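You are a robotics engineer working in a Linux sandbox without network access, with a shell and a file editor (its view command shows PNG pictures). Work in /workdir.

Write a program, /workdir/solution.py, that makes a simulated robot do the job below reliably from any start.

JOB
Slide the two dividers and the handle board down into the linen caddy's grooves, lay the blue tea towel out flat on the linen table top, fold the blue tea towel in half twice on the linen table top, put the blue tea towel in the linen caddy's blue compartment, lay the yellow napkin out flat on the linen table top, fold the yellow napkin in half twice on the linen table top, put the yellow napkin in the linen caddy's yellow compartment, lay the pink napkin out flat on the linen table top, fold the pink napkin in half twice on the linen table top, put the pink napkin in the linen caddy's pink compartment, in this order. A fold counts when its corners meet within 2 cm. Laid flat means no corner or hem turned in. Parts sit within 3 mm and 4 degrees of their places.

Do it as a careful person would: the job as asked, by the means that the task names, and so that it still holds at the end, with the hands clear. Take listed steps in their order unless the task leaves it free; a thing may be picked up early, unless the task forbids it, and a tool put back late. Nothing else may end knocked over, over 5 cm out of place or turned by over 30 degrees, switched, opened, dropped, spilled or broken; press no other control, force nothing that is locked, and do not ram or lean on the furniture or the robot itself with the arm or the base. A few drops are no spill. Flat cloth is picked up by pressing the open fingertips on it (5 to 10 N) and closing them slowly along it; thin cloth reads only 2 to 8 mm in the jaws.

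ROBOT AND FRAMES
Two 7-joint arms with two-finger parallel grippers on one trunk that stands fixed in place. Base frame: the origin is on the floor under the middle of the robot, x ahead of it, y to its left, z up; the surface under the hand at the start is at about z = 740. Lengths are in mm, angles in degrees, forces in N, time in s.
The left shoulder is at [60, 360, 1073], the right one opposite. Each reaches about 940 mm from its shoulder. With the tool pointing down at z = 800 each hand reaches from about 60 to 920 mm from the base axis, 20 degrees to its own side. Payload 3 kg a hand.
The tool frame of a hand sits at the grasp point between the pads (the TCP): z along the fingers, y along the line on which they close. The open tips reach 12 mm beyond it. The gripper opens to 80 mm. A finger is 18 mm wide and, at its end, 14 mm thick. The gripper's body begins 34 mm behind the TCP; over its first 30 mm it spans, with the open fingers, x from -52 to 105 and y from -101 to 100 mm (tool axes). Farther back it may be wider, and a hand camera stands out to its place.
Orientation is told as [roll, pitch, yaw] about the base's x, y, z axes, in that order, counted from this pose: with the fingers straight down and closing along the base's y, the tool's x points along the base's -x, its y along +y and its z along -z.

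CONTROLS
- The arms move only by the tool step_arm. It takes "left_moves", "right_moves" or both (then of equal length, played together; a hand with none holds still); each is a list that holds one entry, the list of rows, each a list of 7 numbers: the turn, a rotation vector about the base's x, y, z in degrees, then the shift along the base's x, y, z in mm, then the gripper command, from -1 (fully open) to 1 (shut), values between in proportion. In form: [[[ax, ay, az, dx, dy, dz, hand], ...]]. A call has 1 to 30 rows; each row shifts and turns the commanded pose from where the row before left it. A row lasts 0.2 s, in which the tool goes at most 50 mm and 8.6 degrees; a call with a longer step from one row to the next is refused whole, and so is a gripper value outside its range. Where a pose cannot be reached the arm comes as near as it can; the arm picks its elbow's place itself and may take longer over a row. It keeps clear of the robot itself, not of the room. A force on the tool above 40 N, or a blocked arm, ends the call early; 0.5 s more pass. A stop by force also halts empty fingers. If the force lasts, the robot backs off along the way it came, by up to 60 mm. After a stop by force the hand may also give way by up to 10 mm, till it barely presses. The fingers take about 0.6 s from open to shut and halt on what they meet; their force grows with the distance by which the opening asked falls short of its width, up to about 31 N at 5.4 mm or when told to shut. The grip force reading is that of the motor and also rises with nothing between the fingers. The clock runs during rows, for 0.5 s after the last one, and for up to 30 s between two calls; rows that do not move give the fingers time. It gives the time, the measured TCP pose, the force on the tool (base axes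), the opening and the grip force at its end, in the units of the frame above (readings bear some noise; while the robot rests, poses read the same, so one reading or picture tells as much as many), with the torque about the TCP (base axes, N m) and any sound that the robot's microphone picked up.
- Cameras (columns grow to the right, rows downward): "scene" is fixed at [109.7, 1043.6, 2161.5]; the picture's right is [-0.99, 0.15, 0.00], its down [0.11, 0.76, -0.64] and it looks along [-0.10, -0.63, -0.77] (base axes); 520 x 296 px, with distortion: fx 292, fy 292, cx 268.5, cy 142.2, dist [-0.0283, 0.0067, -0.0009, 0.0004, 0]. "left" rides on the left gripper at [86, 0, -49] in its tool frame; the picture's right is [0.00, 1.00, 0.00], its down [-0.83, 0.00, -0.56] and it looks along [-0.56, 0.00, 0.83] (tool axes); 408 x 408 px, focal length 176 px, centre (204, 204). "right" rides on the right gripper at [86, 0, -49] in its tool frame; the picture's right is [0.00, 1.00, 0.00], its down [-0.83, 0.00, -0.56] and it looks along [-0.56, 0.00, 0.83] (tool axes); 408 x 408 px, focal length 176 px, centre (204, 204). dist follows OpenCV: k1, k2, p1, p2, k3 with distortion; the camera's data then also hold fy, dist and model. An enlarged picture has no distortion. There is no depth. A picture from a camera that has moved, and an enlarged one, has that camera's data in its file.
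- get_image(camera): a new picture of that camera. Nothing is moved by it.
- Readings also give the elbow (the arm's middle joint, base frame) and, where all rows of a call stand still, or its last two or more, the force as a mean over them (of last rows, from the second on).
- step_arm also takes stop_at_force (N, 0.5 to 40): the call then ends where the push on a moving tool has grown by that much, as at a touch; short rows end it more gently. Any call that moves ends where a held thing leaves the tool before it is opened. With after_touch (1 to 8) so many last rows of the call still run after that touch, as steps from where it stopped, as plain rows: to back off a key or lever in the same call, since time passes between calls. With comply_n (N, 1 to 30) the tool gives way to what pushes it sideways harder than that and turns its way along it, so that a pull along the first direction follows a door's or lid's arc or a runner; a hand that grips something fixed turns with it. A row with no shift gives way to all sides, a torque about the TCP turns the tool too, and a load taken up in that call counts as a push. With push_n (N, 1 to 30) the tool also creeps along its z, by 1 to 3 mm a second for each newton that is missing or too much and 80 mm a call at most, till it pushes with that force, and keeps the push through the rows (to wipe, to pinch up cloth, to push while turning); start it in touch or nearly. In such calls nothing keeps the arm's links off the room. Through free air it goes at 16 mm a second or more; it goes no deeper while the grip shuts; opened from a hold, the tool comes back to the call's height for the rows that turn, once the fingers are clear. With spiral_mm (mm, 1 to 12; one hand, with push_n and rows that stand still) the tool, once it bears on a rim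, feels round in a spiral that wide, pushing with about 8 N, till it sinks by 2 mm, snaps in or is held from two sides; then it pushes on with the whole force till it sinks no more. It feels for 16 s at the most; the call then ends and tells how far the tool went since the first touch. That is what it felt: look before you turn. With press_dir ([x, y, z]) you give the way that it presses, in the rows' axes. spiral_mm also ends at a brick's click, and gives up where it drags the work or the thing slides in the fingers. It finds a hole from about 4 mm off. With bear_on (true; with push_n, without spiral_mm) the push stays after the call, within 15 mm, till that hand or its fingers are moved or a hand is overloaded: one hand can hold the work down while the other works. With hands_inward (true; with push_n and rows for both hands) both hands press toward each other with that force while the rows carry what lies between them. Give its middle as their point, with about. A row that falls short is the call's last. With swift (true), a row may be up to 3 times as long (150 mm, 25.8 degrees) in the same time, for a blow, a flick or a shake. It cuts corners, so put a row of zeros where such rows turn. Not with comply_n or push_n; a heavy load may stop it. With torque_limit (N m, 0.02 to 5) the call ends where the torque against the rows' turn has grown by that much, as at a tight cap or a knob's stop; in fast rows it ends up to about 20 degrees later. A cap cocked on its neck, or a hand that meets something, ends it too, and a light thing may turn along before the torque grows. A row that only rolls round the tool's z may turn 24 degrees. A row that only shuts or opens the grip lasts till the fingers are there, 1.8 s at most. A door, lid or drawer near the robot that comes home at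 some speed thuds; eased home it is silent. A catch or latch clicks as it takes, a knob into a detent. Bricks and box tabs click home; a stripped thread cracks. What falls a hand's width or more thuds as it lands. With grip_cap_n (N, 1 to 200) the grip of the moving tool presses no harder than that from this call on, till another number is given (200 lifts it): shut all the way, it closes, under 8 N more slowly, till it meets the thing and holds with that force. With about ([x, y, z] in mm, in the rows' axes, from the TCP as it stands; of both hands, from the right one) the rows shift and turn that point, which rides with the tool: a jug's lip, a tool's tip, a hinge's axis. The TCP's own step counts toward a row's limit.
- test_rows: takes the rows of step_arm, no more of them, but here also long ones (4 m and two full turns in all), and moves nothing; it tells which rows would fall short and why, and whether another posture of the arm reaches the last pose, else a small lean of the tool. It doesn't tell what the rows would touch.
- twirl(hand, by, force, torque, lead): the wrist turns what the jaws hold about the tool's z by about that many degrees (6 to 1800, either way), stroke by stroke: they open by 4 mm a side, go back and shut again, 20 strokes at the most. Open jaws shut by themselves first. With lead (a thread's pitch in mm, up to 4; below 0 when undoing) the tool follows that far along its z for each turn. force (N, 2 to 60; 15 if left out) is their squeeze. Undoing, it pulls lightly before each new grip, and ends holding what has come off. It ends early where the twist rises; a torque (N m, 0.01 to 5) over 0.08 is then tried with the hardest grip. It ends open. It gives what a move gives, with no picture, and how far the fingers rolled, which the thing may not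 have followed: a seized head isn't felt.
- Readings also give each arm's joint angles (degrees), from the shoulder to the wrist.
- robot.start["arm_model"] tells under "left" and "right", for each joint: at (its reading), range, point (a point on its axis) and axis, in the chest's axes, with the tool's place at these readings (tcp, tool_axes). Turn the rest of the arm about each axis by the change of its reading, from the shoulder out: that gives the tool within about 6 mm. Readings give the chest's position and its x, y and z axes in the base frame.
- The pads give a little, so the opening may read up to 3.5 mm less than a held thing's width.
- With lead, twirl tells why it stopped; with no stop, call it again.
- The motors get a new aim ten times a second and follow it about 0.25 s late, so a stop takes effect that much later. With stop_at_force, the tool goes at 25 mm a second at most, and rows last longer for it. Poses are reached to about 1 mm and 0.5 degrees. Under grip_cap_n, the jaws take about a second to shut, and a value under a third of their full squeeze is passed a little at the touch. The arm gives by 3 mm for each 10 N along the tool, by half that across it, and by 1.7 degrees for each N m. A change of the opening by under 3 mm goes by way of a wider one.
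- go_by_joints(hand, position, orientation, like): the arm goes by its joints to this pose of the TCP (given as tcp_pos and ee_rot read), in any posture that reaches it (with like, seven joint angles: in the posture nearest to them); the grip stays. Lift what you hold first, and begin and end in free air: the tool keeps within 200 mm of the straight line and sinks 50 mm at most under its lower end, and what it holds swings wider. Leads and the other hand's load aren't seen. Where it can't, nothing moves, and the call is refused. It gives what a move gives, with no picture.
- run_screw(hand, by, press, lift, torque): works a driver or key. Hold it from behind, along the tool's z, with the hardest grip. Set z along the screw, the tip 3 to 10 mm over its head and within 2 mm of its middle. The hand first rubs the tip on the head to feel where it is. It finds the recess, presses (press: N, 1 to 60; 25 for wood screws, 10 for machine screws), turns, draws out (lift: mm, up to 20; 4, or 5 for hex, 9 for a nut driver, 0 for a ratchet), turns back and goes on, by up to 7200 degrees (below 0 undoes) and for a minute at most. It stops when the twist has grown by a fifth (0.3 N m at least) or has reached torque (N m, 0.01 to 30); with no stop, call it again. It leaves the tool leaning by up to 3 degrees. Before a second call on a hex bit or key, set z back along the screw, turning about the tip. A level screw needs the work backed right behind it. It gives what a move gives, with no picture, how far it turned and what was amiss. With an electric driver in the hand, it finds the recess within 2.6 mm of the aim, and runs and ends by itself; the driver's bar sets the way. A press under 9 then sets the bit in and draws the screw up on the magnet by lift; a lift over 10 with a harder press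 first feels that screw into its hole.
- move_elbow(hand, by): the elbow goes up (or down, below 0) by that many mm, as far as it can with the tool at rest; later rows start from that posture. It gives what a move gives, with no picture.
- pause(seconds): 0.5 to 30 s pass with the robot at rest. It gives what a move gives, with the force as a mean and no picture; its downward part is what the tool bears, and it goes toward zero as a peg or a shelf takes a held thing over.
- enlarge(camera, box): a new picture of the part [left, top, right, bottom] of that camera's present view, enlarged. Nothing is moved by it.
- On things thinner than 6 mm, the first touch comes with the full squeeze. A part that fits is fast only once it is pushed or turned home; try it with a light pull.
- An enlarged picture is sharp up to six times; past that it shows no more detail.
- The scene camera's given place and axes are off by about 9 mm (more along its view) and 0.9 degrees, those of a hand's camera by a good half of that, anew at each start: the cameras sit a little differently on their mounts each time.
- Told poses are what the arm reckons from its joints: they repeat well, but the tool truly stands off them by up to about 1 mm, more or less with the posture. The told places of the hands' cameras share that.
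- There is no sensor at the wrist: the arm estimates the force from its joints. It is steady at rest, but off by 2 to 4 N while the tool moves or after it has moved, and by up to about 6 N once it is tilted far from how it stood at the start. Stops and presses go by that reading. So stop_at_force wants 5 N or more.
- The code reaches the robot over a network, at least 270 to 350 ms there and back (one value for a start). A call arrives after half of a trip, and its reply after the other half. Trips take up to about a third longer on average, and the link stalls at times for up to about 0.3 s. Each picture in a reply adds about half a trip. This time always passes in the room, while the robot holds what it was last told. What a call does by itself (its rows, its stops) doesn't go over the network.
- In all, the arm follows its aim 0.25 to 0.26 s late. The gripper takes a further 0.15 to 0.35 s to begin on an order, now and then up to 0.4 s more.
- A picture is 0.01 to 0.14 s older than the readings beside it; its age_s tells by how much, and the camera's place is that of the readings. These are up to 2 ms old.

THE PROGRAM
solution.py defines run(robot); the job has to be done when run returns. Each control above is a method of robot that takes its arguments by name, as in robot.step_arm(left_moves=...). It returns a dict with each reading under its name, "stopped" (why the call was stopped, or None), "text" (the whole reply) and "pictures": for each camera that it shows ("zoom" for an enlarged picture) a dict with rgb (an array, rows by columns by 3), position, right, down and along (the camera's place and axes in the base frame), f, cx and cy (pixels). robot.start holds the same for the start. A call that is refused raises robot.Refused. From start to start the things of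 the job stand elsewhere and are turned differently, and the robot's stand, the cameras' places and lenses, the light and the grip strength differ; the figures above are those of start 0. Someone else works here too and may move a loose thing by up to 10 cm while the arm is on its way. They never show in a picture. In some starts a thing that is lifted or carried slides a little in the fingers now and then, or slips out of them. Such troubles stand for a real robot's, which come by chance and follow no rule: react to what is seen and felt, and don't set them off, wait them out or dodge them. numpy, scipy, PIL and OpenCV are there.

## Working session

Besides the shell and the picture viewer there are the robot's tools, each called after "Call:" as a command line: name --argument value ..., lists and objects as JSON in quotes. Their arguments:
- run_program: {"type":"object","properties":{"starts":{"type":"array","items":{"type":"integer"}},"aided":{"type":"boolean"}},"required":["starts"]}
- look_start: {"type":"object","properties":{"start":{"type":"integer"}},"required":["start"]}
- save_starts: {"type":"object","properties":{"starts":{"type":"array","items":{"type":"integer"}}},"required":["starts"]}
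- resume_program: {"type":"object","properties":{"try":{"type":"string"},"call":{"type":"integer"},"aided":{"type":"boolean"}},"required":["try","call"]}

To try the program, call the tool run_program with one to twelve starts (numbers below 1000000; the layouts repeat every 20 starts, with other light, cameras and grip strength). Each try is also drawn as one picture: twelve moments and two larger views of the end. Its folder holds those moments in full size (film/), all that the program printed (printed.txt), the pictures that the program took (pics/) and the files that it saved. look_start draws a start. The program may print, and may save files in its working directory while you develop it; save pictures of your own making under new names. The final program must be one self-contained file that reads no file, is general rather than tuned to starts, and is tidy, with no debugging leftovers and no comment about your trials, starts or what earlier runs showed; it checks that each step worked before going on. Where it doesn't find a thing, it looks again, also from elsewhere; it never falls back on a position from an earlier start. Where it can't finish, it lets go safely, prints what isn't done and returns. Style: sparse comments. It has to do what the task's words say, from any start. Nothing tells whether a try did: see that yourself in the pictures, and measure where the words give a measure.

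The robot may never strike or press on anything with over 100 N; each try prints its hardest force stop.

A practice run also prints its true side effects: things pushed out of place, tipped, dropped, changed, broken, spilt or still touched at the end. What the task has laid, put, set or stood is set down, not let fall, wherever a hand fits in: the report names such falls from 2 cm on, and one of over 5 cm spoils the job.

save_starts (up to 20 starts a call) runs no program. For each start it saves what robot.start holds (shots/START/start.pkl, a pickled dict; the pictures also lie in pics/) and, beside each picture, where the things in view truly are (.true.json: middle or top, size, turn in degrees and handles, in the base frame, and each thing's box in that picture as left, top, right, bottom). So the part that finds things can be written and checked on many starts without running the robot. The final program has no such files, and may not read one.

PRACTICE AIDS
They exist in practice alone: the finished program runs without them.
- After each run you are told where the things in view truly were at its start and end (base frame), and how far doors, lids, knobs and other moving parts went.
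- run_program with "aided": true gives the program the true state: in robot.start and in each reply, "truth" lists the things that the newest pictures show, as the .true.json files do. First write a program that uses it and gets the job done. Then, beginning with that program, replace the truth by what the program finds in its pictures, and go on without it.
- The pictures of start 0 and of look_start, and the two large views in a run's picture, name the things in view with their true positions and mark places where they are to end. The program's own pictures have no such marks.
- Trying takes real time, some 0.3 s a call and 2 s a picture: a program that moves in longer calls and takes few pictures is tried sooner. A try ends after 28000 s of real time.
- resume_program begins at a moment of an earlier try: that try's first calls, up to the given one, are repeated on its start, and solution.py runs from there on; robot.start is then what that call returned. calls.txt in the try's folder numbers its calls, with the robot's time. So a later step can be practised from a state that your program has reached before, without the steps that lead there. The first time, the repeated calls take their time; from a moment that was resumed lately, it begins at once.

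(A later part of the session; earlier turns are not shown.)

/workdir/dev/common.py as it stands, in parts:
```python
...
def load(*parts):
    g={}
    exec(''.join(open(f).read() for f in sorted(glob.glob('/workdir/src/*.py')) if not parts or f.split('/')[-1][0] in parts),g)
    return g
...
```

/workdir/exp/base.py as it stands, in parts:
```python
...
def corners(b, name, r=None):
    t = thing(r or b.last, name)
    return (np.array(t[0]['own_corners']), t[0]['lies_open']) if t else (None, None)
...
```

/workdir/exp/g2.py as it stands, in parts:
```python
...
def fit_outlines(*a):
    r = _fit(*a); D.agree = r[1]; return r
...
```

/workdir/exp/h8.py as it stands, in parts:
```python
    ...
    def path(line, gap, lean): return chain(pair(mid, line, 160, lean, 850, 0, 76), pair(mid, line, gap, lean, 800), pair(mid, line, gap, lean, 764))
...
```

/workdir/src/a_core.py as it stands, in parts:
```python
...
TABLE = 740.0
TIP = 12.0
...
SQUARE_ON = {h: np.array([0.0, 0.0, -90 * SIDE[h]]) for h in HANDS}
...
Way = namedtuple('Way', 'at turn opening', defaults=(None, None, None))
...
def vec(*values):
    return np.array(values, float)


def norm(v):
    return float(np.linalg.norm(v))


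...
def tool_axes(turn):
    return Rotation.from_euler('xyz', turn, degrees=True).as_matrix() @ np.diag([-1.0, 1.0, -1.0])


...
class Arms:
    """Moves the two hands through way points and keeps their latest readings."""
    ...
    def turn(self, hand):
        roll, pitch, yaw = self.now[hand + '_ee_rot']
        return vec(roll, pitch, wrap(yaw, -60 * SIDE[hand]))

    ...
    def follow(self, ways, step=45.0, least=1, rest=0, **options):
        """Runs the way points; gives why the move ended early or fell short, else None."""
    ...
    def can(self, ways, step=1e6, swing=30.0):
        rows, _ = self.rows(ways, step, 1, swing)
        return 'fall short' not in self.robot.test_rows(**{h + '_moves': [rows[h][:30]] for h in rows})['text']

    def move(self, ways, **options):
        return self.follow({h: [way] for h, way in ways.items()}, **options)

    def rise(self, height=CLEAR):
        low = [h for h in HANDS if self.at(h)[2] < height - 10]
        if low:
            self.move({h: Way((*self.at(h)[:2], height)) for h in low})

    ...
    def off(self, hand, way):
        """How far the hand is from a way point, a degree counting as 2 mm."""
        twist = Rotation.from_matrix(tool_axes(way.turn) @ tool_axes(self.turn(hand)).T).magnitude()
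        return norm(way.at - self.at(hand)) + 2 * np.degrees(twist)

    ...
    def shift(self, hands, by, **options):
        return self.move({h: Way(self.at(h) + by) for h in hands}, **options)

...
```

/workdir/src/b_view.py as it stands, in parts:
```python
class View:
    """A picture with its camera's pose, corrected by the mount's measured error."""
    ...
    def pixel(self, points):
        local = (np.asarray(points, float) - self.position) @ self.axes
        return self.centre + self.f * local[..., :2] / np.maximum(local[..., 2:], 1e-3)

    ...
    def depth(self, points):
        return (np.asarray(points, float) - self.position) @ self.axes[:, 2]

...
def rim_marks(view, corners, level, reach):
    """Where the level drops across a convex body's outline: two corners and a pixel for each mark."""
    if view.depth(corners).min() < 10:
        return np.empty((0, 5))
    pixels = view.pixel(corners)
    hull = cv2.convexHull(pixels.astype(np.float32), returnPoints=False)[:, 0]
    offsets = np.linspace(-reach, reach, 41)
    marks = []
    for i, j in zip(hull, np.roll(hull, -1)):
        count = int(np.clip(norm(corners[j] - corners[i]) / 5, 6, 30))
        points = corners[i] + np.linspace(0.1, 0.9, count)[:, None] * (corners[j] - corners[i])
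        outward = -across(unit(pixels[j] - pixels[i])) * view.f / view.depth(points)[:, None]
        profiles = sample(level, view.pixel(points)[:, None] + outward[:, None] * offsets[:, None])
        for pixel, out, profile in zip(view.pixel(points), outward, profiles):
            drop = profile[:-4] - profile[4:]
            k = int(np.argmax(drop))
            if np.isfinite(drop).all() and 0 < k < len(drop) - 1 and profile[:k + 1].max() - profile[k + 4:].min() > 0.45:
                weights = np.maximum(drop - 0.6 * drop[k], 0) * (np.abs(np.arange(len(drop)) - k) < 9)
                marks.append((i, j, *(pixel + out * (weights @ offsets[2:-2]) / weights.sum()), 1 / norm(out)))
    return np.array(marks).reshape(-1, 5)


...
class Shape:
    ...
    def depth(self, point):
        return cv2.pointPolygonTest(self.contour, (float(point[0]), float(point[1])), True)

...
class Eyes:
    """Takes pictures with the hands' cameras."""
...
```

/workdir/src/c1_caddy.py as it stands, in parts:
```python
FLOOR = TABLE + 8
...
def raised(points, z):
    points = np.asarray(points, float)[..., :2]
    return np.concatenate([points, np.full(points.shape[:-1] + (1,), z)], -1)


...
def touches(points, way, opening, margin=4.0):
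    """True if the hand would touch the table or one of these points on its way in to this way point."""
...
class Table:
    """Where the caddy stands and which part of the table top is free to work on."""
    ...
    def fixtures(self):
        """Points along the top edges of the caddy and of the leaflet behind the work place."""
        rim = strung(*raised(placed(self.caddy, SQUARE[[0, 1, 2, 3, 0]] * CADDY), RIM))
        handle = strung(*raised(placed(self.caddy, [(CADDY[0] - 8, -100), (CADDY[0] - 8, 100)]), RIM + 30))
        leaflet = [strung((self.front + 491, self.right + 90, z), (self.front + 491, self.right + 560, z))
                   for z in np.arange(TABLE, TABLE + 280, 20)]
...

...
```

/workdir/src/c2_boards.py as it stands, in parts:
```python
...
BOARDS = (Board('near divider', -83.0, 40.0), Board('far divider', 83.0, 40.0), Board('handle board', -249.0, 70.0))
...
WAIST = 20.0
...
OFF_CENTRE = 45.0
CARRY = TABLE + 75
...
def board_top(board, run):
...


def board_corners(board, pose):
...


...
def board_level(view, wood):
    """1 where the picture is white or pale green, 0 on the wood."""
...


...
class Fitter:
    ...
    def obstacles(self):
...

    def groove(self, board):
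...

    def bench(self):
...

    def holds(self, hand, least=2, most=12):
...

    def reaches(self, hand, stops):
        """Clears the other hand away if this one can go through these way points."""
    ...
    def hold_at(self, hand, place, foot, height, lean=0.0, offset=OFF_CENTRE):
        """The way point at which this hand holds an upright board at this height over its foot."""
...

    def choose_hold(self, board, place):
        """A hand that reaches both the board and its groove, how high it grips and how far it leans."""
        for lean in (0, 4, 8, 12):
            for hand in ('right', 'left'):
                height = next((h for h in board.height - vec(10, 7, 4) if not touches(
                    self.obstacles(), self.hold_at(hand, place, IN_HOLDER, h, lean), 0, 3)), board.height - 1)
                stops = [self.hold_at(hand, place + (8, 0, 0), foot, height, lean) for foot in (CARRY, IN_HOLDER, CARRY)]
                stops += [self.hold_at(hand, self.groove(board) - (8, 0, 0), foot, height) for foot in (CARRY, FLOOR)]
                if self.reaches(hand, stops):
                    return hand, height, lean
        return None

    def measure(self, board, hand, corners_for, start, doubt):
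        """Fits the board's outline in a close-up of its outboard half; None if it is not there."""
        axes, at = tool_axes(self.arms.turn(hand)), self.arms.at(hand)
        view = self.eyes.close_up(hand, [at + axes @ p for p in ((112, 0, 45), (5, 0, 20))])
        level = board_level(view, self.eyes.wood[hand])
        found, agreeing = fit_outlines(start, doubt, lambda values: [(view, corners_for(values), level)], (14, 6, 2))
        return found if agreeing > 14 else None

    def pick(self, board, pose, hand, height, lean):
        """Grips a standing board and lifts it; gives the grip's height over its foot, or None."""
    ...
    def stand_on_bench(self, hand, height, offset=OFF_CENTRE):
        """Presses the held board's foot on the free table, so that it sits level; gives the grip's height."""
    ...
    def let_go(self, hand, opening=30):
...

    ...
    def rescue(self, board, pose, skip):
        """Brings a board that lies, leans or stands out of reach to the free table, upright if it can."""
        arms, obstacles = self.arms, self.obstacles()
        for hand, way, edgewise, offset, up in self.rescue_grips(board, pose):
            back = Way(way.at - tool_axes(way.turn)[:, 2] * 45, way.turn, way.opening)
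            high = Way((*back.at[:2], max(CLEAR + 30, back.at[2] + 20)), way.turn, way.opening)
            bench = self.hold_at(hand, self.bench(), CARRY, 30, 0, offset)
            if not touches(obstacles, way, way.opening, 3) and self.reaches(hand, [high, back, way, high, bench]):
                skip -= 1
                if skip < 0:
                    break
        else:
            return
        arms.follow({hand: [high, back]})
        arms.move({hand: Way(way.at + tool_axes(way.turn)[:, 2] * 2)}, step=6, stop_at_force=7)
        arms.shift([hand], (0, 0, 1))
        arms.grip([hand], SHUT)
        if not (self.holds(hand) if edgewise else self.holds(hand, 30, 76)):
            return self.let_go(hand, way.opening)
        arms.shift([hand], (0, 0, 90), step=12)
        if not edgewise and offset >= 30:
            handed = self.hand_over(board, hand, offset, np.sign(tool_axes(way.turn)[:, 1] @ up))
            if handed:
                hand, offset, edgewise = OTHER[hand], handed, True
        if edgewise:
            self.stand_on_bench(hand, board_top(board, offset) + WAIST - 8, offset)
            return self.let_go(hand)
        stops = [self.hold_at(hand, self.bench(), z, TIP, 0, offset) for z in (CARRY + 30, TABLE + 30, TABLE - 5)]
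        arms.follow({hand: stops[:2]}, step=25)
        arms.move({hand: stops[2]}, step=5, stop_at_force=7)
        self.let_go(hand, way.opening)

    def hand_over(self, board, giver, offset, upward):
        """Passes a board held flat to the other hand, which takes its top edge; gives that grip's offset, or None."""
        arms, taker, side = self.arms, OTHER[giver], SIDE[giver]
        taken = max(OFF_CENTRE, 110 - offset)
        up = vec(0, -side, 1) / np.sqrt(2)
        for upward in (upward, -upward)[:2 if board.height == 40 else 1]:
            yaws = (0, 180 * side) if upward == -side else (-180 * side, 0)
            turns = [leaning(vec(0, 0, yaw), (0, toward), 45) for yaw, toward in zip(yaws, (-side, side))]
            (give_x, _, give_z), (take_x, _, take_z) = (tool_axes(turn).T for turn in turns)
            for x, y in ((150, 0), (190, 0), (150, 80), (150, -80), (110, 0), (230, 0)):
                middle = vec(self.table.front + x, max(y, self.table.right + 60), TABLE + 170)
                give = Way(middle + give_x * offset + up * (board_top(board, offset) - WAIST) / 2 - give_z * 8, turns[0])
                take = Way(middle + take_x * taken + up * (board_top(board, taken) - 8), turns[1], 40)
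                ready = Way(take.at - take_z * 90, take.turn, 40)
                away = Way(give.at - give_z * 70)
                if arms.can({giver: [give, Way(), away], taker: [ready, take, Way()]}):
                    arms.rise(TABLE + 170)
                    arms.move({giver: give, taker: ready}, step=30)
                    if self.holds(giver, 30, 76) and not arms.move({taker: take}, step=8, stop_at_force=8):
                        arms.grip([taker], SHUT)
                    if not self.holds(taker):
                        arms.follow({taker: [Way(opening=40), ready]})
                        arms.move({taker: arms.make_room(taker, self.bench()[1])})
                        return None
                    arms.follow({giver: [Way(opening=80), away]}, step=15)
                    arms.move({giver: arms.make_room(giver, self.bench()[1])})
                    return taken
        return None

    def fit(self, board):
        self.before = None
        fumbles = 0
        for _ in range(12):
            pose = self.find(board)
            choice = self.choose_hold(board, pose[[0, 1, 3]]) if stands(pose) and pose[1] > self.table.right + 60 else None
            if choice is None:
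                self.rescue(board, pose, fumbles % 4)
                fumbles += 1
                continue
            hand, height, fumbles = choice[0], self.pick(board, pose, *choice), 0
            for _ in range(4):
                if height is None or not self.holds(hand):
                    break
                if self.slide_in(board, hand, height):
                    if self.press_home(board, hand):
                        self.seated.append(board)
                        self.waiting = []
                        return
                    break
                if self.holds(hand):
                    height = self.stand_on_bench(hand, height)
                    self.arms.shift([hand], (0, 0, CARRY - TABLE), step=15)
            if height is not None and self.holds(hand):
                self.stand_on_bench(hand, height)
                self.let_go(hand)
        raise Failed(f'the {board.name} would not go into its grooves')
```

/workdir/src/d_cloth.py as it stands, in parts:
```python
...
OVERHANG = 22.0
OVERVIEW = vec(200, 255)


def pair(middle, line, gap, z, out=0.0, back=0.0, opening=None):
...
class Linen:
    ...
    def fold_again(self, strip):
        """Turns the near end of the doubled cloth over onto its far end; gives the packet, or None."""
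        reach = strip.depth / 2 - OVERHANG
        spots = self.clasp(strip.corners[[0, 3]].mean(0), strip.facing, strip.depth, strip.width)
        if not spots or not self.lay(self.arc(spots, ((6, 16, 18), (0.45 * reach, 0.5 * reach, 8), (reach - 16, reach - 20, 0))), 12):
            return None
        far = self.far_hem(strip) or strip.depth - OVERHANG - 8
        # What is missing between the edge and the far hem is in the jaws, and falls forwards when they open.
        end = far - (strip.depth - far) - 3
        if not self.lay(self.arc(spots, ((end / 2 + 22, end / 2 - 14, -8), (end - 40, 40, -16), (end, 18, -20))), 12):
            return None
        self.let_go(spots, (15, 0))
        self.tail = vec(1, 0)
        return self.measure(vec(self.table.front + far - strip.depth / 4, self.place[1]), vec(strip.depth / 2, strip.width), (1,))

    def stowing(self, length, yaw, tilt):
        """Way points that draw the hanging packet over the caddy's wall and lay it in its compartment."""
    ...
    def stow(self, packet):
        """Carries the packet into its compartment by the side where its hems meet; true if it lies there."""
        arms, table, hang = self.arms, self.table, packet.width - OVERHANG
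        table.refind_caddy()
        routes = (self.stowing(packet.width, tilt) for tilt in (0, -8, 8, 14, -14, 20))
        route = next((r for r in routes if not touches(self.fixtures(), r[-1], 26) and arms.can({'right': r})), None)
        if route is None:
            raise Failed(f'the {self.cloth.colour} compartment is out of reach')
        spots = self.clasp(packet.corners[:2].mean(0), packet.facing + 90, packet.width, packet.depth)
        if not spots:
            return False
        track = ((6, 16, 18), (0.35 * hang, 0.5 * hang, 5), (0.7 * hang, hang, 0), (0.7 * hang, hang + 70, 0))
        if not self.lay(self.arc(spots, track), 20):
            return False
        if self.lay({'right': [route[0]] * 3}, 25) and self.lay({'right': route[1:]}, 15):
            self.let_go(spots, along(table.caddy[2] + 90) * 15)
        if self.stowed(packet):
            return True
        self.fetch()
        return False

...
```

```bash
cd /workdir; python3 - <<'EOF'
p='/workdir/src/d_cloth.py'; s=open(p).read()
s=s.replace('''        routes = (self.stowing(packet.width, tilt) for tilt in (0, -8, 8, 14, -14, 20))
        route = next((r for r in routes if not touches(self.fixtures(), r[-1], 26) and arms.can({'right': r})), None)
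''','''        routes = (self.stowing(packet.width, *turn) for turn in STOWING_TURNS)
        route = next((r for r in routes if not touches(self.fixtures(), r[-1], 26) and arms.can({'right': r})), None)
''')
s=s.replace("OVERVIEW = vec(200, 255)\n","OVERVIEW = vec(200, 255)\nSTOWING_TURNS = ((0, 0), (0, -9), (0, 8), (0, 14), (0, 20), (180, 0), (180, 14), (180, 26), (180, 32))\n")
open(p,'w').write(s)
EOF
cat > tools/off.py <<'EOF'
import sys, glob, pickle, numpy as np, cv2
src = ''.join(open(f).read() for f in sorted(glob.glob('/workdir/src/*.py'))); exec(src)
np.set_printoptions(precision=1, suppress=True, linewidth=200)
def pic(run, n): return pickle.load(open(glob.glob(f'/workdir/runs/{run}*/p{n:03d}_*.pkl')[0], 'rb'))
class FakeArms:
    def __init__(s): s.now = {}
    at = Arms.at; turn = Arms.turn
def calibrated(run):
    eyes = Eyes(None, FakeArms()); it = iter(range(1, 6)); eyes.go = lambda *a: None
    eyes.whole = lambda h: View(pic(run, next(it)))
    t = [t for t in pic(run, 1)['truth'] if t['name'] == 'linen caddy'][0]
    Table.find_caddy = lambda s: vec(*t['centre'][:2], 0)
    return Table(eyes.arms, eyes), eyes
EOF
cat > /tmp/a.py <<'EOF'
exec(open('/workdir/tools/off.py').read())
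run='065_start213'; T, E = calibrated(run); print(T.caddy, E.wood, E.mount)
ims=[]
for n in (15,16,17,18,19):
    p=pic(run,n); E.arms.now=p['state']; hand='right'
    axes, at = tool_axes(E.arms.turn(hand)) * (1, -1, -1), E.arms.at(hand)
    view=View(p,E.mount[hand]); level=board_level(view,E.wood[hand]); b=BOARDS[1]
    t=[t for t in p['truth'] if 'div' in t['name']]; print(n, at, E.arms.turn(hand), [(x['centre'],x['tilt']) for x in t])
    for height in (30,):
        f,a=fit_outlines(vec(-OFF_CENTRE, 0, WAIST - height, 0, 0, 0), vec(10, 0.7, 0.15, 0.4, 0.6, 0.3), lambda v:[(view, at+board_corners(b,v)@axes.T, level)], (14,6,2)); print(f,a)
    im=np.ascontiguousarray(p['rgb'][...,::-1]); im2=cv2.cvtColor(np.clip(level*180+40,0,255).astype(np.uint8),cv2.COLOR_GRAY2BGR)
    cv2.polylines(im2,[cv2.convexHull(view.pixel(at+board_corners(b,f)@axes.T).astype(np.int32))],True,(0,0,255),1); ims.append(np.vstack([im,im2]))
cv2.imwrite('/workdir/view/a.png',np.hstack(ims[1:]))
EOF
python3 /tmp/a.py; cut -c1-200 runs/065_start213/log.txt | head -20
```

```text
[ 627.8 -243.4    0.3] {'left': array([ 0.3, -0.2]), 'right': array([ 0.2, -0.2])} {'left': array([-0.9,  2.5,  8.3,  0.2, -0.1,  0. ]), 'right': array([ 0.8,  3.8, 16.6,  0.3,  0.1, -0.4])}
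15 [748.1  34.1 832.6] [ 0.3 -0.2 90.9] [([543.0, -245.0, 768.0], 0), ([747.0, 74.0, 765.0], 0)]
[-45.2  -0.4 -10.   -0.2   0.1   0. ] 6
16 [750.2  30.7 853. ] [-0.1  0.3 90.4] [([543.0, -245.0, 768.0], 0), ([750.0, 74.0, 834.0], 1)]
[-55.5  -0.1 -10.   -0.1  -0.1   0.2] 2
17 [460.4   2.2 853.5] [ 0.1 -0.1  0.1] [([543.0, -245.0, 768.0], 0), ([504.0, 2.0, 835.0], 0)]
[-47.    0.4 -10.    0.2   1.5  -0. ] 10
18 [459.7   1.8 852.7] [-0.1  0.2  0.1] [([543.0, -245.0, 768.0], 0), ([504.0, 1.0, 834.0], 1)]
[-46.9   0.3 -10.    0.2   1.5  -0. ] 10
19 [459.8   1.7 853.5] [-0.2  0.   0. ] [([543.0, -245.0, 768.0], 0), ([504.0, 1.0, 835.0], 1)]
[-46.9   0.4 -10.    0.2   1.6  -0. ] 10
[   0    0] layout 13
[ 193   92] seated near divider holder [748.  78.   1.] [[747.0, 74.0, 748.0]]
[ 243  116] NOT IN [80.0, 5.5]
[ 267  126] NOT IN [80.0, 5.5]
[ 285  135] NOT IN [80.0, 5.5]
[ 303  143] NOT IN [80.0, 5.5]
[ 381  185] NOT IN [80.0, 5.7]
[ 405  193] NOT IN [80.0, 5.7]
[ 432  202] NOT IN [80.0, 5.7]
[ 454  210] NOT IN [80.0, 5.7]
[ 547  251] NOT IN [80.0, 5.7]
[ 570  259] NOT IN [80.0, 5.7]
[ 595  267] NOT IN [80.0, 5.7]
[ 618  276] NOT IN [80.0, 5.7]
[ 708  317] NOT IN [80.0, 5.7]
[ 728  325] NOT IN [80.0, 5.7]
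[ 750  334] NOT IN [80.0, 5.7]
[ 772  342] NOT IN [80.0, 5.7]
[ 833  369] REACH right (row 1: joint 4 at its end (1 is at the shoulder); short by 10.0 mm and 2.0 degrees) [692.2, -103.8, 1098.8]
[ 873  390] NOT IN [80.0, 5.7]
```

View /workdir/view/a.png

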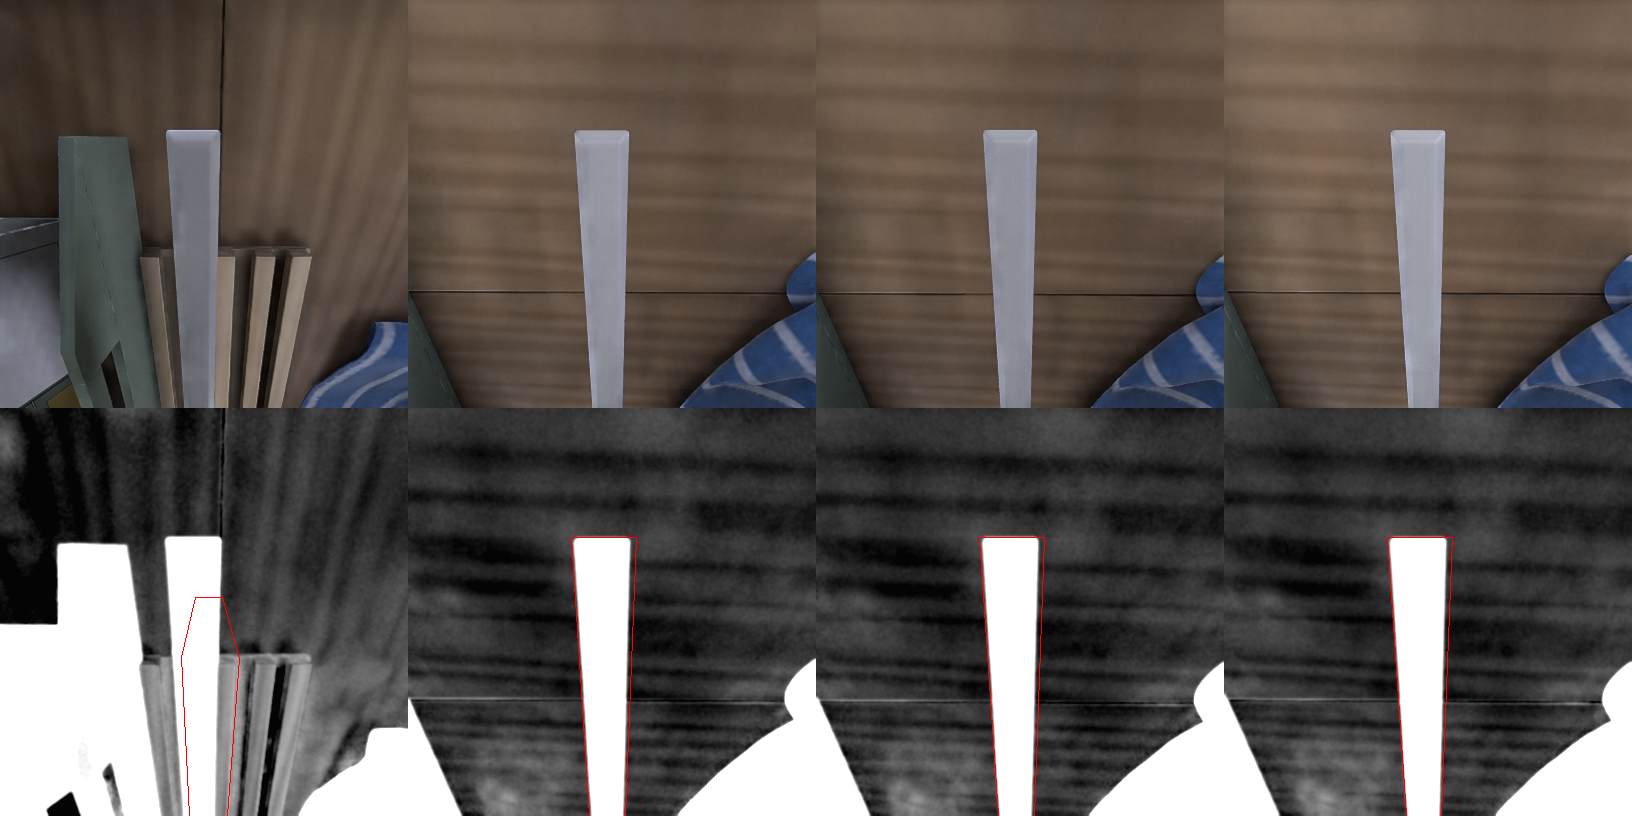

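```bash
cd /workdir; python3 - <<'EOF'
p='/workdir/src/b_view.py'; s=open(p).read()
s=s.replace("        count = int(np.clip(norm(corners[j] - corners[i]) / 5, 6, 30))\n","        count = int(np.clip(norm(corners[j] - corners[i]) / min(5, view.depth(corners).min() / 25), 6, 100))\n")
open(p,'w').write(s)
EOF
cat > /tmp/a.py <<'EOF'
exec(open('/workdir/tools/off.py').read())
import os
for d in sorted(glob.glob('/workdir/runs/065_*')):
    run=os.path.basename(d); T, E = calibrated(run); out=[]
    for n in range(6,30):
        try: p=pic(run,n)
        except IndexError: break
        hand=p['hand']
        if p['f']<180 or not hand or p['state'][hand+'_gripper_width']>8 or 'find' not in glob.glob(f'{d}/p{n:03d}_*')[0]: continue
        E.arms.now=p['state']
        axes, at = tool_axes(E.arms.turn(hand)) * (1, -1, -1), E.arms.at(hand)
        ts=[t for t in p['truth'] if ('div' in t['name'] or 'board' in t['name']) and t['centre'][2]>800]
        if not ts: continue
        t=ts[0]; b=BOARDS[2 if 'board' in t['name'] else 0]; c=vec(*t['centre'])+(0,0,WAIST-b.height/2); true=(c-at)@axes
        view=View(p,E.mount[hand]); level=board_level(view,E.wood[hand])
        f,a=fit_outlines(vec(-OFF_CENTRE, 0, true[2], 0, 0, 0), vec(10, 0.7, 0.15, 0.4, 0.6, 0.3), lambda v:[(view, at+board_corners(b,v)@axes.T, level)], (14,6,2))
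        out.append(f'{hand[0]}{a}({f[0]-true[0]:.0f},{f[1]-true[1]:.1f},p{f[4]:.1f}/{t["tilt"]})')
    print(run[-3:], E.mount['right'][:3], E.mount['left'][:3], (T.caddy[:2]-[t for t in pic(run, 1)['truth'] if t['name'] == 'linen caddy'][0]['centre'][:2]), *out[:6])
EOF
python3 /tmp/a.py
```

```text
200 [-10.8  -0.4   0.8] [-1.3 -2.1 -3. ] [-0.4 -0.8] r62(1,0.7,p-0.2/0) r74(-0,0.3,p-2.0/1) r65(1,1.6,p6.6/7) r73(0,1.6,p2.8/3) r83(0,0.9,p-0.1/5)
201 [-2.8 -3.5  5.7] [ 0.8 -1.1  5.5] [-0.4  1.4] r78(-2,0.3,p-0.4/0) r76(-2,0.3,p-0.1/1) r84(-2,-0.7,p0.2/0)
202 [-0.8  3.5 -0.6] [ 0.5 -3.6  1. ] [-1.4 -0.7] r69(1,-0.8,p-0.1/0) r70(0,0.6,p-0.5/1) r74(-0,-1.5,p-0.2/1) r76(0,-1.7,p0.5/1)
203 [ -3.5   1.  -10.1] [  0.4   3.7 -10. ] [2.  0.9] r70(-1,3.0,p-0.4/0) r66(-3,0.8,p-1.9/0) r62(0,2.7,p0.0/0) r70(-2,2.4,p-1.1/0) r70(-2,2.6,p-1.0/0) r68(-2,2.7,p-1.2/0)
204 [-3.9  1.3  8.4] [  1.3  -0.1 -10.3] [ 1.1 -0.2] r77(-0,1.2,p-0.3/1) r78(0,0.9,p-0.9/1) r96(0,0.3,p-0.0/1)
205 [ 0.6  1.  -0.6] [10.6 -3.1  3.2] [ 0.1 -1.3] r68(0,1.7,p-5.8/2) r65(-0,2.1,p-5.4/0) r72(-0,1.9,p-1.1/8)
207 [ 0.3  0.  11.7] [-1.8  1.9  7.8] [1.2 1.9] r83(-2,1.2,p-0.2/1) r90(-2,1.3,p-0.4/1) r88(-2,2.2,p0.0/3) r94(-2,-1.0,p-0.5/0)
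209 [-0.4  5.7 -3.6] [-1.5  8.3 -2.6] [-0.9  0.1] r65(-2,-0.3,p-6.0/1) r66(-2,-1.3,p-8.5/1) l84(-6,4.7,p-1.1/1)
210 [ 0.7 -3.9 10.1] [ 0.7  0.4 12.4] [-0.3  0.5] r76(-1,-0.1,p-0.1/1) r60(-0,3.3,p-6.6/0) r78(0,0.5,p-0.2/0) r88(0,1.1,p-4.0/9)
213 [ 0.7  3.8 16.6] [-0.8  2.4  8.1] [1.8 1.6] r94(-1,0.6,p-0.5/0) r50(-7,0.2,p-1.7/1) r96(-2,0.4,p-1.2/0) r96(-2,-0.3,p-1.1/1) r96(-2,-0.1,p-1.0/1) r18(-2,0.1,p-0.5/0)
215 [0.1 0.4 4.8] [ 3.8 -1.1  1.6] [ 0.7 -1.2] r72(-0,2.1,p-0.7/1) r72(1,1.2,p-0.5/1) r73(0,1.8,p-1.1/1)
217 [-5.8  0.3 -2.7] [-0.1  3.5 -9.9] [ 1.5 -0.2] r72(0,1.8,p-0.1/0) r71(0,1.6,p-0.1/1) r81(0,1.3,p-0.2/0)
```

```bash
cd /workdir; cut -c1-220 runs/065_start204/log.txt; ls runs/065_start204/*.pkl | tail -3; grep -n "" runs/065_start204/calls.txt | sed -n 86,135p | cut -c1-150
```

```text
[   0    0] layout 4
[ 187   86] seated near divider holder [ 734. -187.    4.] [[734.0, -186.0, 748.0]]
[ 343  160] seated far divider holder [ 734. -186.    4.] [[735.0, -186.0, 748.0]]
[ 402  190] STOP stopped in row 23 (right hand): the held thing left the tool; the commanded pose is now th ['right_moves'] 
[ 402  190] NOT IN [80.0, 0.0]
[ 422  199] rescue handle board [ 495. -473.  795.  -90.    1.   -3.]
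[ 501  233] rescue handle board [ 496. -269.  745.    0.   -0.   90.]
[ 525  245] rescue handle board [ 495. -268.  745.  180.    0.  -91.]
[ 545  254] rescue handle board [ 495. -269.  745.  180.   -0.  -90.]
[ 573  266] rescue handle board [ 495. -268.  745. -180.    0.  -91.]
[ 595  276] rescue handle board [ 495. -269.  745.   -0.   -0.   91.]
[ 620  288] rescue handle board [ 496. -268.  746.    0.   -0.   90.]
[ 642  298] rescue handle board [ 494. -269.  745.   -0.   -0.   91.]
[ 666  309] rescue handle board [ 495. -269.  745.  180.    0.  -91.]
[ 692  321] rescue handle board [ 495. -269.  746.    0.   -0.   92.]
[ 714  332] rescue handle board [ 496. -268.  745.    0.    0.   91.]
[ 720  335] END
runs/065_start204/p053_find.pkl
runs/065_start204/p054_find.pkl
runs/065_start204/p055_find.pkl
86:86 176.5 s step_arm
87:87 176.9 s enlarge
88:88 178.1 s step_arm
89:89 180.2 s step_arm
90:90 182.0 s step_arm
91:91 184.3 s step_arm
92:92 184.6 s enlarge
93:93 190.1 s step_arm
94:94 193.4 s step_arm
95:95 193.7 s enlarge
96:96 195.9 s step_arm
97:97 196.3 s enlarge
98:98 199.4 s step_arm
99:99 199.8 s enlarge
100:100 201.5 s test_rows
101:101 203.4 s step_arm
102:102 206.2 s step_arm
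103:103 208.9 s step_arm
104:104 210.0 s step_arm
105:105 211.4 s step_arm
106:106 213.9 s step_arm
107:107 215.0 s step_arm
108:108 218.6 s step_arm
109:109 221.3 s step_arm
110:110 223.1 s step_arm
111:111 224.8 s step_arm
112:112 227.2 s step_arm
113:113 227.5 s enlarge
114:114 230.0 s step_arm
115:115 230.3 s enlarge
116:116 232.9 s step_arm
117:117 233.2 s enlarge
118:118 238.0 s step_arm
119:119 238.3 s enlarge
120:120 241.2 s step_arm
121:121 241.6 s enlarge
122:122 244.7 s step_arm
123:123 245.1 s enlarge
124:124 248.6 s step_arm
125:125 249.0 s enlarge
126:126 251.4 s step_arm
127:127 251.8 s enlarge
128:128 254.4 s step_arm
129:129 254.7 s enlarge
130:130 258.8 s step_arm
131:131 259.2 s enlarge
132:132 262.2 s step_arm
133:133 262.6 s enlarge
134:134 265.8 s step_arm
135:135 266.2 s enlarge
```

```bash
cd /workdir; python3 - <<'EOF'
p='/workdir/src/c2_boards.py'; s=open(p).read()
s=s.replace("return found if agreeing > 14 else None","return found if agreeing > 16 else None")
s=s.replace('''                stops += [self.hold_at(hand, self.groove(board) - (8, 0, 0), foot, height) for foot in (CARRY, FLOOR)]
                if self.reaches(hand, stops):
''','''                if self.reaches(hand, stops + self.at_groove(board, hand, height)):
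''')
s=s.replace('''    def choose_hold(self''','''    def at_groove(self, board, hand, height):
        return [self.hold_at(hand, self.groove(board) - (8, 0, 0), foot, height) for foot in (CARRY, FLOOR)]

    def choose_hold(self''')
s=s.replace('''        """Brings a board that lies, leans or stands out of reach to the free table, upright if it can."""''',
'''        """Takes up a board that lies, leans or stands out of reach.

        Gives the hand and its grip's height if it can go on to the groove; else it leaves the board on the free table."""''')
s=s.replace('''        else:
            return
        arms.follow({hand: [high, back]})''','''        else:
            return self.drag_clear(pose)
        arms.follow({hand: [high, back]})''')
s=s.replace('''            self.stand_on_bench(hand, board_top(board, offset) + WAIST - 8, offset)
            return self.let_go(hand)
''','''            height = self.stand_on_bench(hand, board_top(board, offset) + WAIST - 8, offset)
            if not (30 < offset < 60 and self.holds(hand) and self.reaches(hand, self.at_groove(board, hand, height))):
                return self.let_go(hand)
            arms.shift([hand], (0, 0, CARRY - TABLE), step=15)
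            return hand, height
''')
s=s.replace('''    def hand_over(self''','''    def drag_clear(self, pose):
        """Presses on a board that lies on the table and slides it to where the hand fits round it."""
        arms, top = self.arms, pose[:3] + (0, 0, TIP + 3)
        for hand in ('right', 'left') if pose[1] > self.table.right and pose[2] < TABLE + 15 else ():
            high, low, end = (Way(at, SQUARE_ON[hand], 20) for at in (top + (0, 0, 100), top, raised(self.bench() + (0, 20, 0), top[2])))
            if not touches(self.obstacles(), low, 20, 3) and self.reaches(hand, [high, low, end]):
                arms.follow({hand: [high, Way(top + (0, 0, 18))]})
                arms.move({hand: Way(top - (0, 0, 8))}, step=5, stop_at_force=7)
                arms.shift([hand], end.at - top, step=10, push_n=6)
                return arms.rise()

    def hand_over(self''')
s=s.replace('''            if choice is None:
                self.rescue(board, pose, fumbles % 4)
                fumbles += 1
                continue
            hand, height, fumbles = choice[0], self.pick(board, pose, *choice), 0
''','''            if choice:
                hand, height, fumbles = choice[0], self.pick(board, pose, *choice), 0
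            else:
                hand, height = self.rescue(board, pose, fumbles % 4) or (None, None)
                fumbles += 1
''')
open(p,'w').write(s)
EOF
grep -h "FOLD\|STOW\| far " runs/065_*/log.txt | cut -c13-250
```

```text
seated far divider holder [771. -17.  -1.] [[771.0, -17.0, 748.0]]
FOLD True mid [529.  25.] f -0 d 261 w 202 excess [4. 5.] [5. 5.] [-4. -7.  0. -2.] true [8, 252, 4, 256, 260, 248] [[133, -93, 4], [125, -95, 5], [-127, -95, 3], [-123, -95, 1]]
 far 234 depth 261 true [[234, -95, 1], [227, -97, 2], [92, -95, 107], [91, -95, 101]]
FOLD True mid [548.  19.] f -0 d 131 w 202 excess [ 1. -1.] [-4. -4.  0. -2.] true [2, 2, 9, 12, 4, 11] [[66, -94, 1], [66, -94, 3], [64, -95, 4], [56, -94, 7]]
STOW True out 0 -6 -3 [2, 2, 5, 9, 4, 7] [[-67, 93, 9], [-66, 95, 10], [-65, 94, 12], [-60, 94, 14]]
seated far divider holder [683. -44.  12.] [[684.0, -48.0, 748.0]]
FOLD True mid [428. 106.] f 1 d 259 w 200 excess [0. 2.] [0. 4.] [-4. -5. -0. -2.] true [5, 255, 4, 253, 256, 252] [[129, -94, 1], [128, -99, 2], [-127, -96, 3], [-124, -94, 1]]
 far 232 depth 259 true [[234, -87, 1], [229, -93, 1], [98, -95, 108], [91, -95, 99]]
FOLD True mid [445.  24.] f 0 d 131 w 203 excess [3. 5.] [-2. -3. -4. -1.] true [4, 6, 14, 20, 10, 17] [[66, -91, 1], [65, -95, 2], [64, -101, 3], [50, -101, 6]]
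STOW True out 0 -1 0 [5, 2, 12, 13, 7, 12] [[-63, 91, 9], [-65, 95, 11], [-66, 97, 12], [-55, 100, 14]]
FOLD True mid [426.  46.] f 0 d 256 w 130 excess [-2.  4.] [-2.  2.] [-3. -3. -1. -4.] true [254, 3, 253, 3, 252, 255] [[127, -59, 1], [-127, -61, 1], [-125, -63, 2], [128, -62, 2]]
 far 225 depth 256 true [[227, -54, 1], [72, -57, 105], [106, -58, 105], [228, -57, 2]]
FOLD True mid [440.  24.] f 1 d 127 w 132 excess [-0.  4.] [-1. -7. -2. -2.] true [16, 7, 10, 2, 9, 17] [[64, -60, 1], [52, -69, 6], [57, -66, 2], [66, -61, 2]]
seated far divider holder [ 721. -165.    3.] [[722.0, -165.0, 748.0]]
FOLD True mid [481.  54.] f -0 d 258 w 201 excess [2. 6.] [1. 5.] [-4. -3. -0. -1.] true [3, 259, 7, 252, 258, 253] [[-127, -98, 3], [-128, -96, 1], [131, -97, 1], [125, -99, 3]]
 far 227 depth 258 true [[89, -97, 107], [88, -95, 105], [231, -97, 1], [226, -99, 3]]
FOLD True mid [493.  18.] f 1 d 132 w 202 excess [4. 1.] [-2. -4. -1. -2.] true [5, 17, 4, 8, 13, 13] [[59, -96, 9], [54, -96, 9], [69, -96, 1], [65, -96, 3]]
STOW True out 0 -2 -2 [4, 13, 3, 7, 9, 11] [[-59, 98, 15], [-55, 98, 16], [-66, 96, 9], [-64, 98, 10]]
FOLD True mid [476.  45.] f -1 d 259 w 129 excess [1. 2.] [2. 2.] [-9. -6. -1. -0.] true [10, 253, 2, 248, 246, 255] [[-123, -62, 1], [-130, -55, 1], [123, -58, 1], [125, -59, 1]]
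 far 229 depth 259 true [[89, -59, 103], [80, -49, 111], [225, -55, 1], [227, -56, 1]]
FOLD True mid [491.  23.] f 0 d 128 w 131 excess [-1.  2.] [-3. -7. -1. -2.] true [5, 14, 5, 17, 13, 16] [[55, -61, 12], [58, -58, 14], [62, -59, 1], [67, -57, 1]]
seated far divider holder [733. -56.  -2.] [[736.0, -58.0, 748.0]]
FOLD True mid [476.  59.] f 1 d 258 w 201 excess [3. 5.] [3. 6.] [-2. -2. -0.  0.] true [11, 252, 6, 254, 255, 251] [[-128, -89, 1], [-125, -92, 11], [127, -99, 5], [126, -95, 1]]
 far 234 depth 258 true [[91, -87, 109], [94, -92, 107], [229, -97, 5], [228, -93, 1]]
FOLD True mid [504.  23.] f 0 d 133 w 202 excess [5. 3.] [-3. -5. -1. -2.] true [11, 7, 4, 13, 12, 8] [[59, -93, 12], [61, -96, 2], [55, -100, 3], [53, -97, 1]]
STOW True out 0 -4 0 [12, 9, 4, 14, 12, 12] [[-61, 93, 20], [-65, 93, 9], [-58, 98, 10], [-54, 97, 9]]
seated far divider holder [ 734. -186.    4.] [[735.0, -186.0, 748.0]]
seated far divider holder [785.  -9.   7.] [[786.0, -9.0, 748.0]]
FOLD False mid [529. 153.] f -0 d 263 w 202 excess [9. 5.] [10.  2.] [-3. -5.  0. -2.] true [7, 253, 7, 254, 260, 247] [[130, -96, 2], [123, -98, 3], [-130, -99, 2], [-124, -95, 1]]
FOLD True mid [529. 152.] f 0 d 262 w 202 excess [2. 7.] [2. 5.] [-3. -5.  1.  0.] true [5, 256, 15, 248, 257, 247] [[-127, -98, 3], [-126, -93, 1], [130, -93, 1], [121, -96, 13]]
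 far 231 depth 262 true [[94, -96, 109], [92, -91, 107], [232, -93, 1], [223, -96, 13]]
FOLD True mid [549.  21.] f -0 d 130 w 201 excess [-0. -1.] [-4. -4. -2. -3.] true [6, 14, 3, 9, 11, 12] [[59, -96, 10], [54, -93, 10], [65, -93, 1], [63, -95, 2]]
STOW True out 0 -3 0 [3, 13, 5, 8, 10, 10] [[-60, 93, 17], [-57, 93, 18], [-66, 91, 9], [-63, 95, 10]]
FOLD True mid [527.  73.] f 0 d 259 w 131 excess [4. 3.] [3. 4.] [-3. -1. -2. -0.] true [244, 18, 254, 4, 256, 243] [[-130, -61, 1], [114, -50, 9], [126, -64, 8], [-128, -64, 1]]
 far 229 depth 259 true [[74, -60, 105], [217, -47, 9], [230, -61, 8], [98, -64, 107]]
FOLD True mid [544.  21.] f -0 d 128 w 130 excess [-0. -1.] [-2. -5. -1. -2.] true [17, 21, 11, 1, 13, 18] [[56, -63, 10], [51, -47, 5], [65, -62, 1], [57, -63, 9]]
seated far divider holder [774. -50.   6.] [[774.0, -53.0, 748.0]]
FOLD False mid [534. 110.] f 2 d 262 w 199 excess [8. 5.] [ 8. -2.] [-8. -3. -2. -1.] true [9, 257, 9, 255, 264, 248] [[131, -95, 5], [124, -98, 1], [-133, -93, 1], [-124, -96, 1]]
FOLD True mid [528. 107.] f 0 d 260 w 201 excess [2. 6.] [1. 6.] [-4. -4.  0. -3.] true [4, 253, 28, 237, 254, 236] [[127, -94, 1], [126, -98, 2], [-127, -98, 1], [-109, -77, 1]]
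 far 233 depth 260 true [[231, -89, 1], [230, -93, 2], [91, -98, 106], [89, -79, 86]]
FOLD True mid [552.  22.] f 2 d 130 w 203 excess [1. 3.] [-5. -1. -3. -2.] true [5, 8, 30, 32, 12, 33] [[62, -92, 1], [63, -96, 3], [60, -100, 8], [37, -86, 21]]
STOW True out 0 -3 1 [5, 4, 30, 27, 6, 30] [[-61, 92, 9], [-65, 95, 10], [-63, 98, 10], [-43, 84, 28]]
FOLD True mid [524.  46.] f -0 d 258 w 128 excess [3. 2.] [4. 3.] [-5. -5. -0. -1.] true [11, 256, 8, 250, 257, 249] [[-127, -58, 12], [-126, -60, 1], [130, -61, 1], [123, -63, 3]]
 far None depth 258 true [[118, -47, 98], [77, -58, 102], [234, -56, 1], [226, -59, 3]]
FOLD True mid [555.  24.] f 1 d 129 w 131 excess [2. 5.] [-2. -6. -1. -1.] true [11, 18, 6, 2, 7, 12] [[56, -62, 3], [46, -67, 3], [63, -62, 1], [57, -63, 2]]
seated far divider holder [632.  32.   2.] [[633.0, 30.0, 748.0]]
FOLD True mid [377. 202.] f 0 d 258 w 199 excess [5. 3.] [3. 3.] [-1. -3.  1. -1.] true [2, 258, 7, 256, 260, 254] [[131, -97, 2], [129, -98, 2], [-129, -99, 3], [-125, -93, 1]]
 far 229 depth 258 true [[232, -81, 2], [229, -82, 2], [96, -94, 112], [89, -75, 107]]
FOLD False mid [395.  31.] f -1 d 135 w 208 excess [ 5. 13.] [ -4.  -3. -17.  -2.] true [4, 14, 13, 14, 17, 10] [[66, -88, 2], [63, -90, 3], [62, -104, 1], [54, -96, 5]]
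FOLD True mid [402. 202.] f 0 d 258 w 201 excess [0. 5.] [2. 4.] [-4. -7. -1. -1.] true [5, 254, 4, 251, 253, 252] [[-125, -95, 2], [-126, -90, 1], [128, -93, 1], [126, -96, 1]]
 far 234 depth 258 true [[91, -93, 111], [90, -91, 101], [234, -88, 1], [228, -94, 1]]
FOLD True mid [403.  25.] f -3 d 134 w 202 excess [7. 1.] [-4. -2. -2. -2.] true [15, 14, 6, 9, 8, 10] [[67, -97, 6], [52, -96, 7], [64, -91, 1], [60, -97, 1]]
STOW True out 0 -2 2 [15, 16, 11, 8, 12, 9] [[-67, 97, 13], [-52, 100, 14], [-61, 88, 9], [-60, 99, 9]]
FOLD True mid [374. 122.] f -0 d 256 w 130 excess [3. 2.] [4. 3.] [-6. -5. -1. -1.] true [253, 2, 252, 4, 252, 253] [[-125, -57, 2], [128, -60, 1], [127, -61, 2], [-125, -61, 1]]
 far 230 depth 256 true [[79, -57, 99], [232, -56, 1], [231, -57, 2], [90, -63, 103]]
FOLD True mid [394.  24.] f 1 d 129 w 131 excess [0. 2.] [-4. -1. -3. -1.] true [7, 1, 5, 7, 6, 6] [[59, -60, 4], [65, -59, 1], [64, -60, 1], [63, -65, 2]]
seated far divider holder [ 827. -121.    2.] [[827.0, -123.0, 748.0]]
seated far divider holder [683. -54. -11.] [[683.0, -53.0, 748.0]]
FOLD True mid [432.  53.] f 0 d 261 w 201 excess [4. 5.] [3. 3.] [-4. -1. -1. -0.] true [9, 256, 9, 253, 257, 252] [[126, -97, 9], [125, -94, 1], [-131, -94, 2], [-127, -94, 10]]
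 far 232 depth 261 true [[226, -96, 9], [228, -92, 1], [91, -91, 108], [96, -88, 114]]
FOLD True mid [452.  20.] f 3 d 130 w 200 excess [ 3. -1.] [-2. -3. -1. -1.] true [5, 14, 13, 5, 11, 4] [[62, -97, 4], [63, -93, 1], [54, -97, 11], [65, -93, 5]]
STOW True out 0 0 -1 [5, 10, 12, 6, 9, 8] [[-63, 98, 11], [-59, 95, 9], [-59, 97, 19], [-67, 94, 11]]
FOLD True mid [428.  45.] f 0 d 256 w 129 excess [-1.  4.] [-1.  4.] [-5. -3. -1. -0.] true [255, 6, 249, 2, 250, 254] [[-129, -58, 1], [126, -57, 2], [121, -61, 3], [-128, -60, 1]]
 far 227 depth 256 true [[84, -58, 109], [228, -55, 3], [222, -58, 3], [117, -50, 102]]
FOLD True mid [446.  21.] f -0 d 128 w 131 excess [-1.  2.] [-3. -4. -2. -1.] true [8, 6, 3, 3, 3, 5] [[58, -61, 4], [63, -56, 1], [58, -59, 2], [61, -60, 3]]
seated far divider holder [ 798. -143.   -2.] [[798.0, -143.0, 748.0]]
FOLD True mid [530.  -0.] f 0 d 259 w 199 excess [1. 2.] [1. 4.] [-4. -3.  1. -1.] true [5, 255, 3, 254, 256, 253] [[126, -93, 1], [125, -98, 2], [-130, -95, 3], [-128, -93, 1]]
 far 233 depth 259 true [[233, -90, 1], [232, -94, 2], [92, -93, 110], [91, -92, 105]]
FOLD True mid [554.  20.] f 3 d 129 w 201 excess [1. 1.] [-3. -3.  0. -2.] true [5, 1, 10, 13, 5, 10] [[63, -92, 1], [62, -97, 2], [62, -96, 3], [53, -97, 7]]
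STOW True out 0 -1 0 [4, 2, 7, 8, 5, 8] [[-60, 91, 9], [-63, 94, 10], [-63, 94, 12], [-57, 95, 15]]
FOLD True mid [527.  47.] f 0 d 257 w 129 excess [2. 3.] [1. 2.] [-2. -3. -1. -1.] true [7, 253, 5, 253, 252, 254] [[124, -61, 8], [125, -61, 1], [-128, -61, 1], [-129, -63, 6]]
 far 229 depth 257 true [[227, -57, 8], [228, -57, 1], [54, -40, 96], [60, -45, 95]]
FOLD True mid [554.  21.] f 0 d 131 w 131 excess [3. 2.] [-4. -4. -3. -2.] true [1, 8, 9, 5, 7, 4] [[59, -58, 2], [60, -58, 1], [55, -61, 7], [62, -62, 1]]
```

```bash
cd /workdir; sed -i 's/end = far - (strip.depth - far) - 3/end = far - (strip.depth - far) + 2/' src/d_cloth.py; cat > /tmp/m.py <<'EOF'
import glob,cv2,numpy as np
ims=[]
for f in sorted(glob.glob('/workdir/runs/065_*/s*_corner.png')):
    im=cv2.resize(cv2.imread(f),(300,300),interpolation=cv2.INTER_AREA); im=np.clip(im*1.25,0,255).astype(np.uint8); cv2.putText(im,f.split('start')[1][:8],(4,16),0,.55,(0,255,255),1); ims.append(im)
while len(ims)%6: ims.append(0*ims[0])
cv2.imwrite('/workdir/view/a.png',np.vstack([np.hstack(ims[i:i+6]) for i in range(0,len(ims),6)]))
EOF
python3 /tmp/m.py; grep -B1 "FOLD" runs/065_start207/log.txt runs/065_start205/log.txt | grep look | cut -c1-100
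```

```text
runs/065_start207/log.txt-[2179  661] look 39 blue area 0.51 open 0.51
runs/065_start207/log.txt-[4434 1276] look 58 blue area 0.51 open 0.51
runs/065_start207/log.txt-[4575 1326] look 60 blue area 0.26 open 0.27
runs/065_start207/log.txt-[5610 1660] look 71 yellow area 0.52 open 0.51
runs/065_start207/log.txt-[5764 1709] look 73 yellow area 0.27 open 0.27
runs/065_start205/log.txt-[1428  477] look 33 blue area 0.52 open 0.54
runs/065_start205/log.txt-[2466  752] look 40 blue area 0.52 open 0.5
runs/065_start205/log.txt-[2635  808] look 42 blue area 0.26 open 0.26
runs/065_start205/log.txt-[3928 1191] look 56 yellow area 0.54 open 0.52
runs/065_start205/log.txt-[4085 1238] look 58 yellow area 0.26 open 0.27
```

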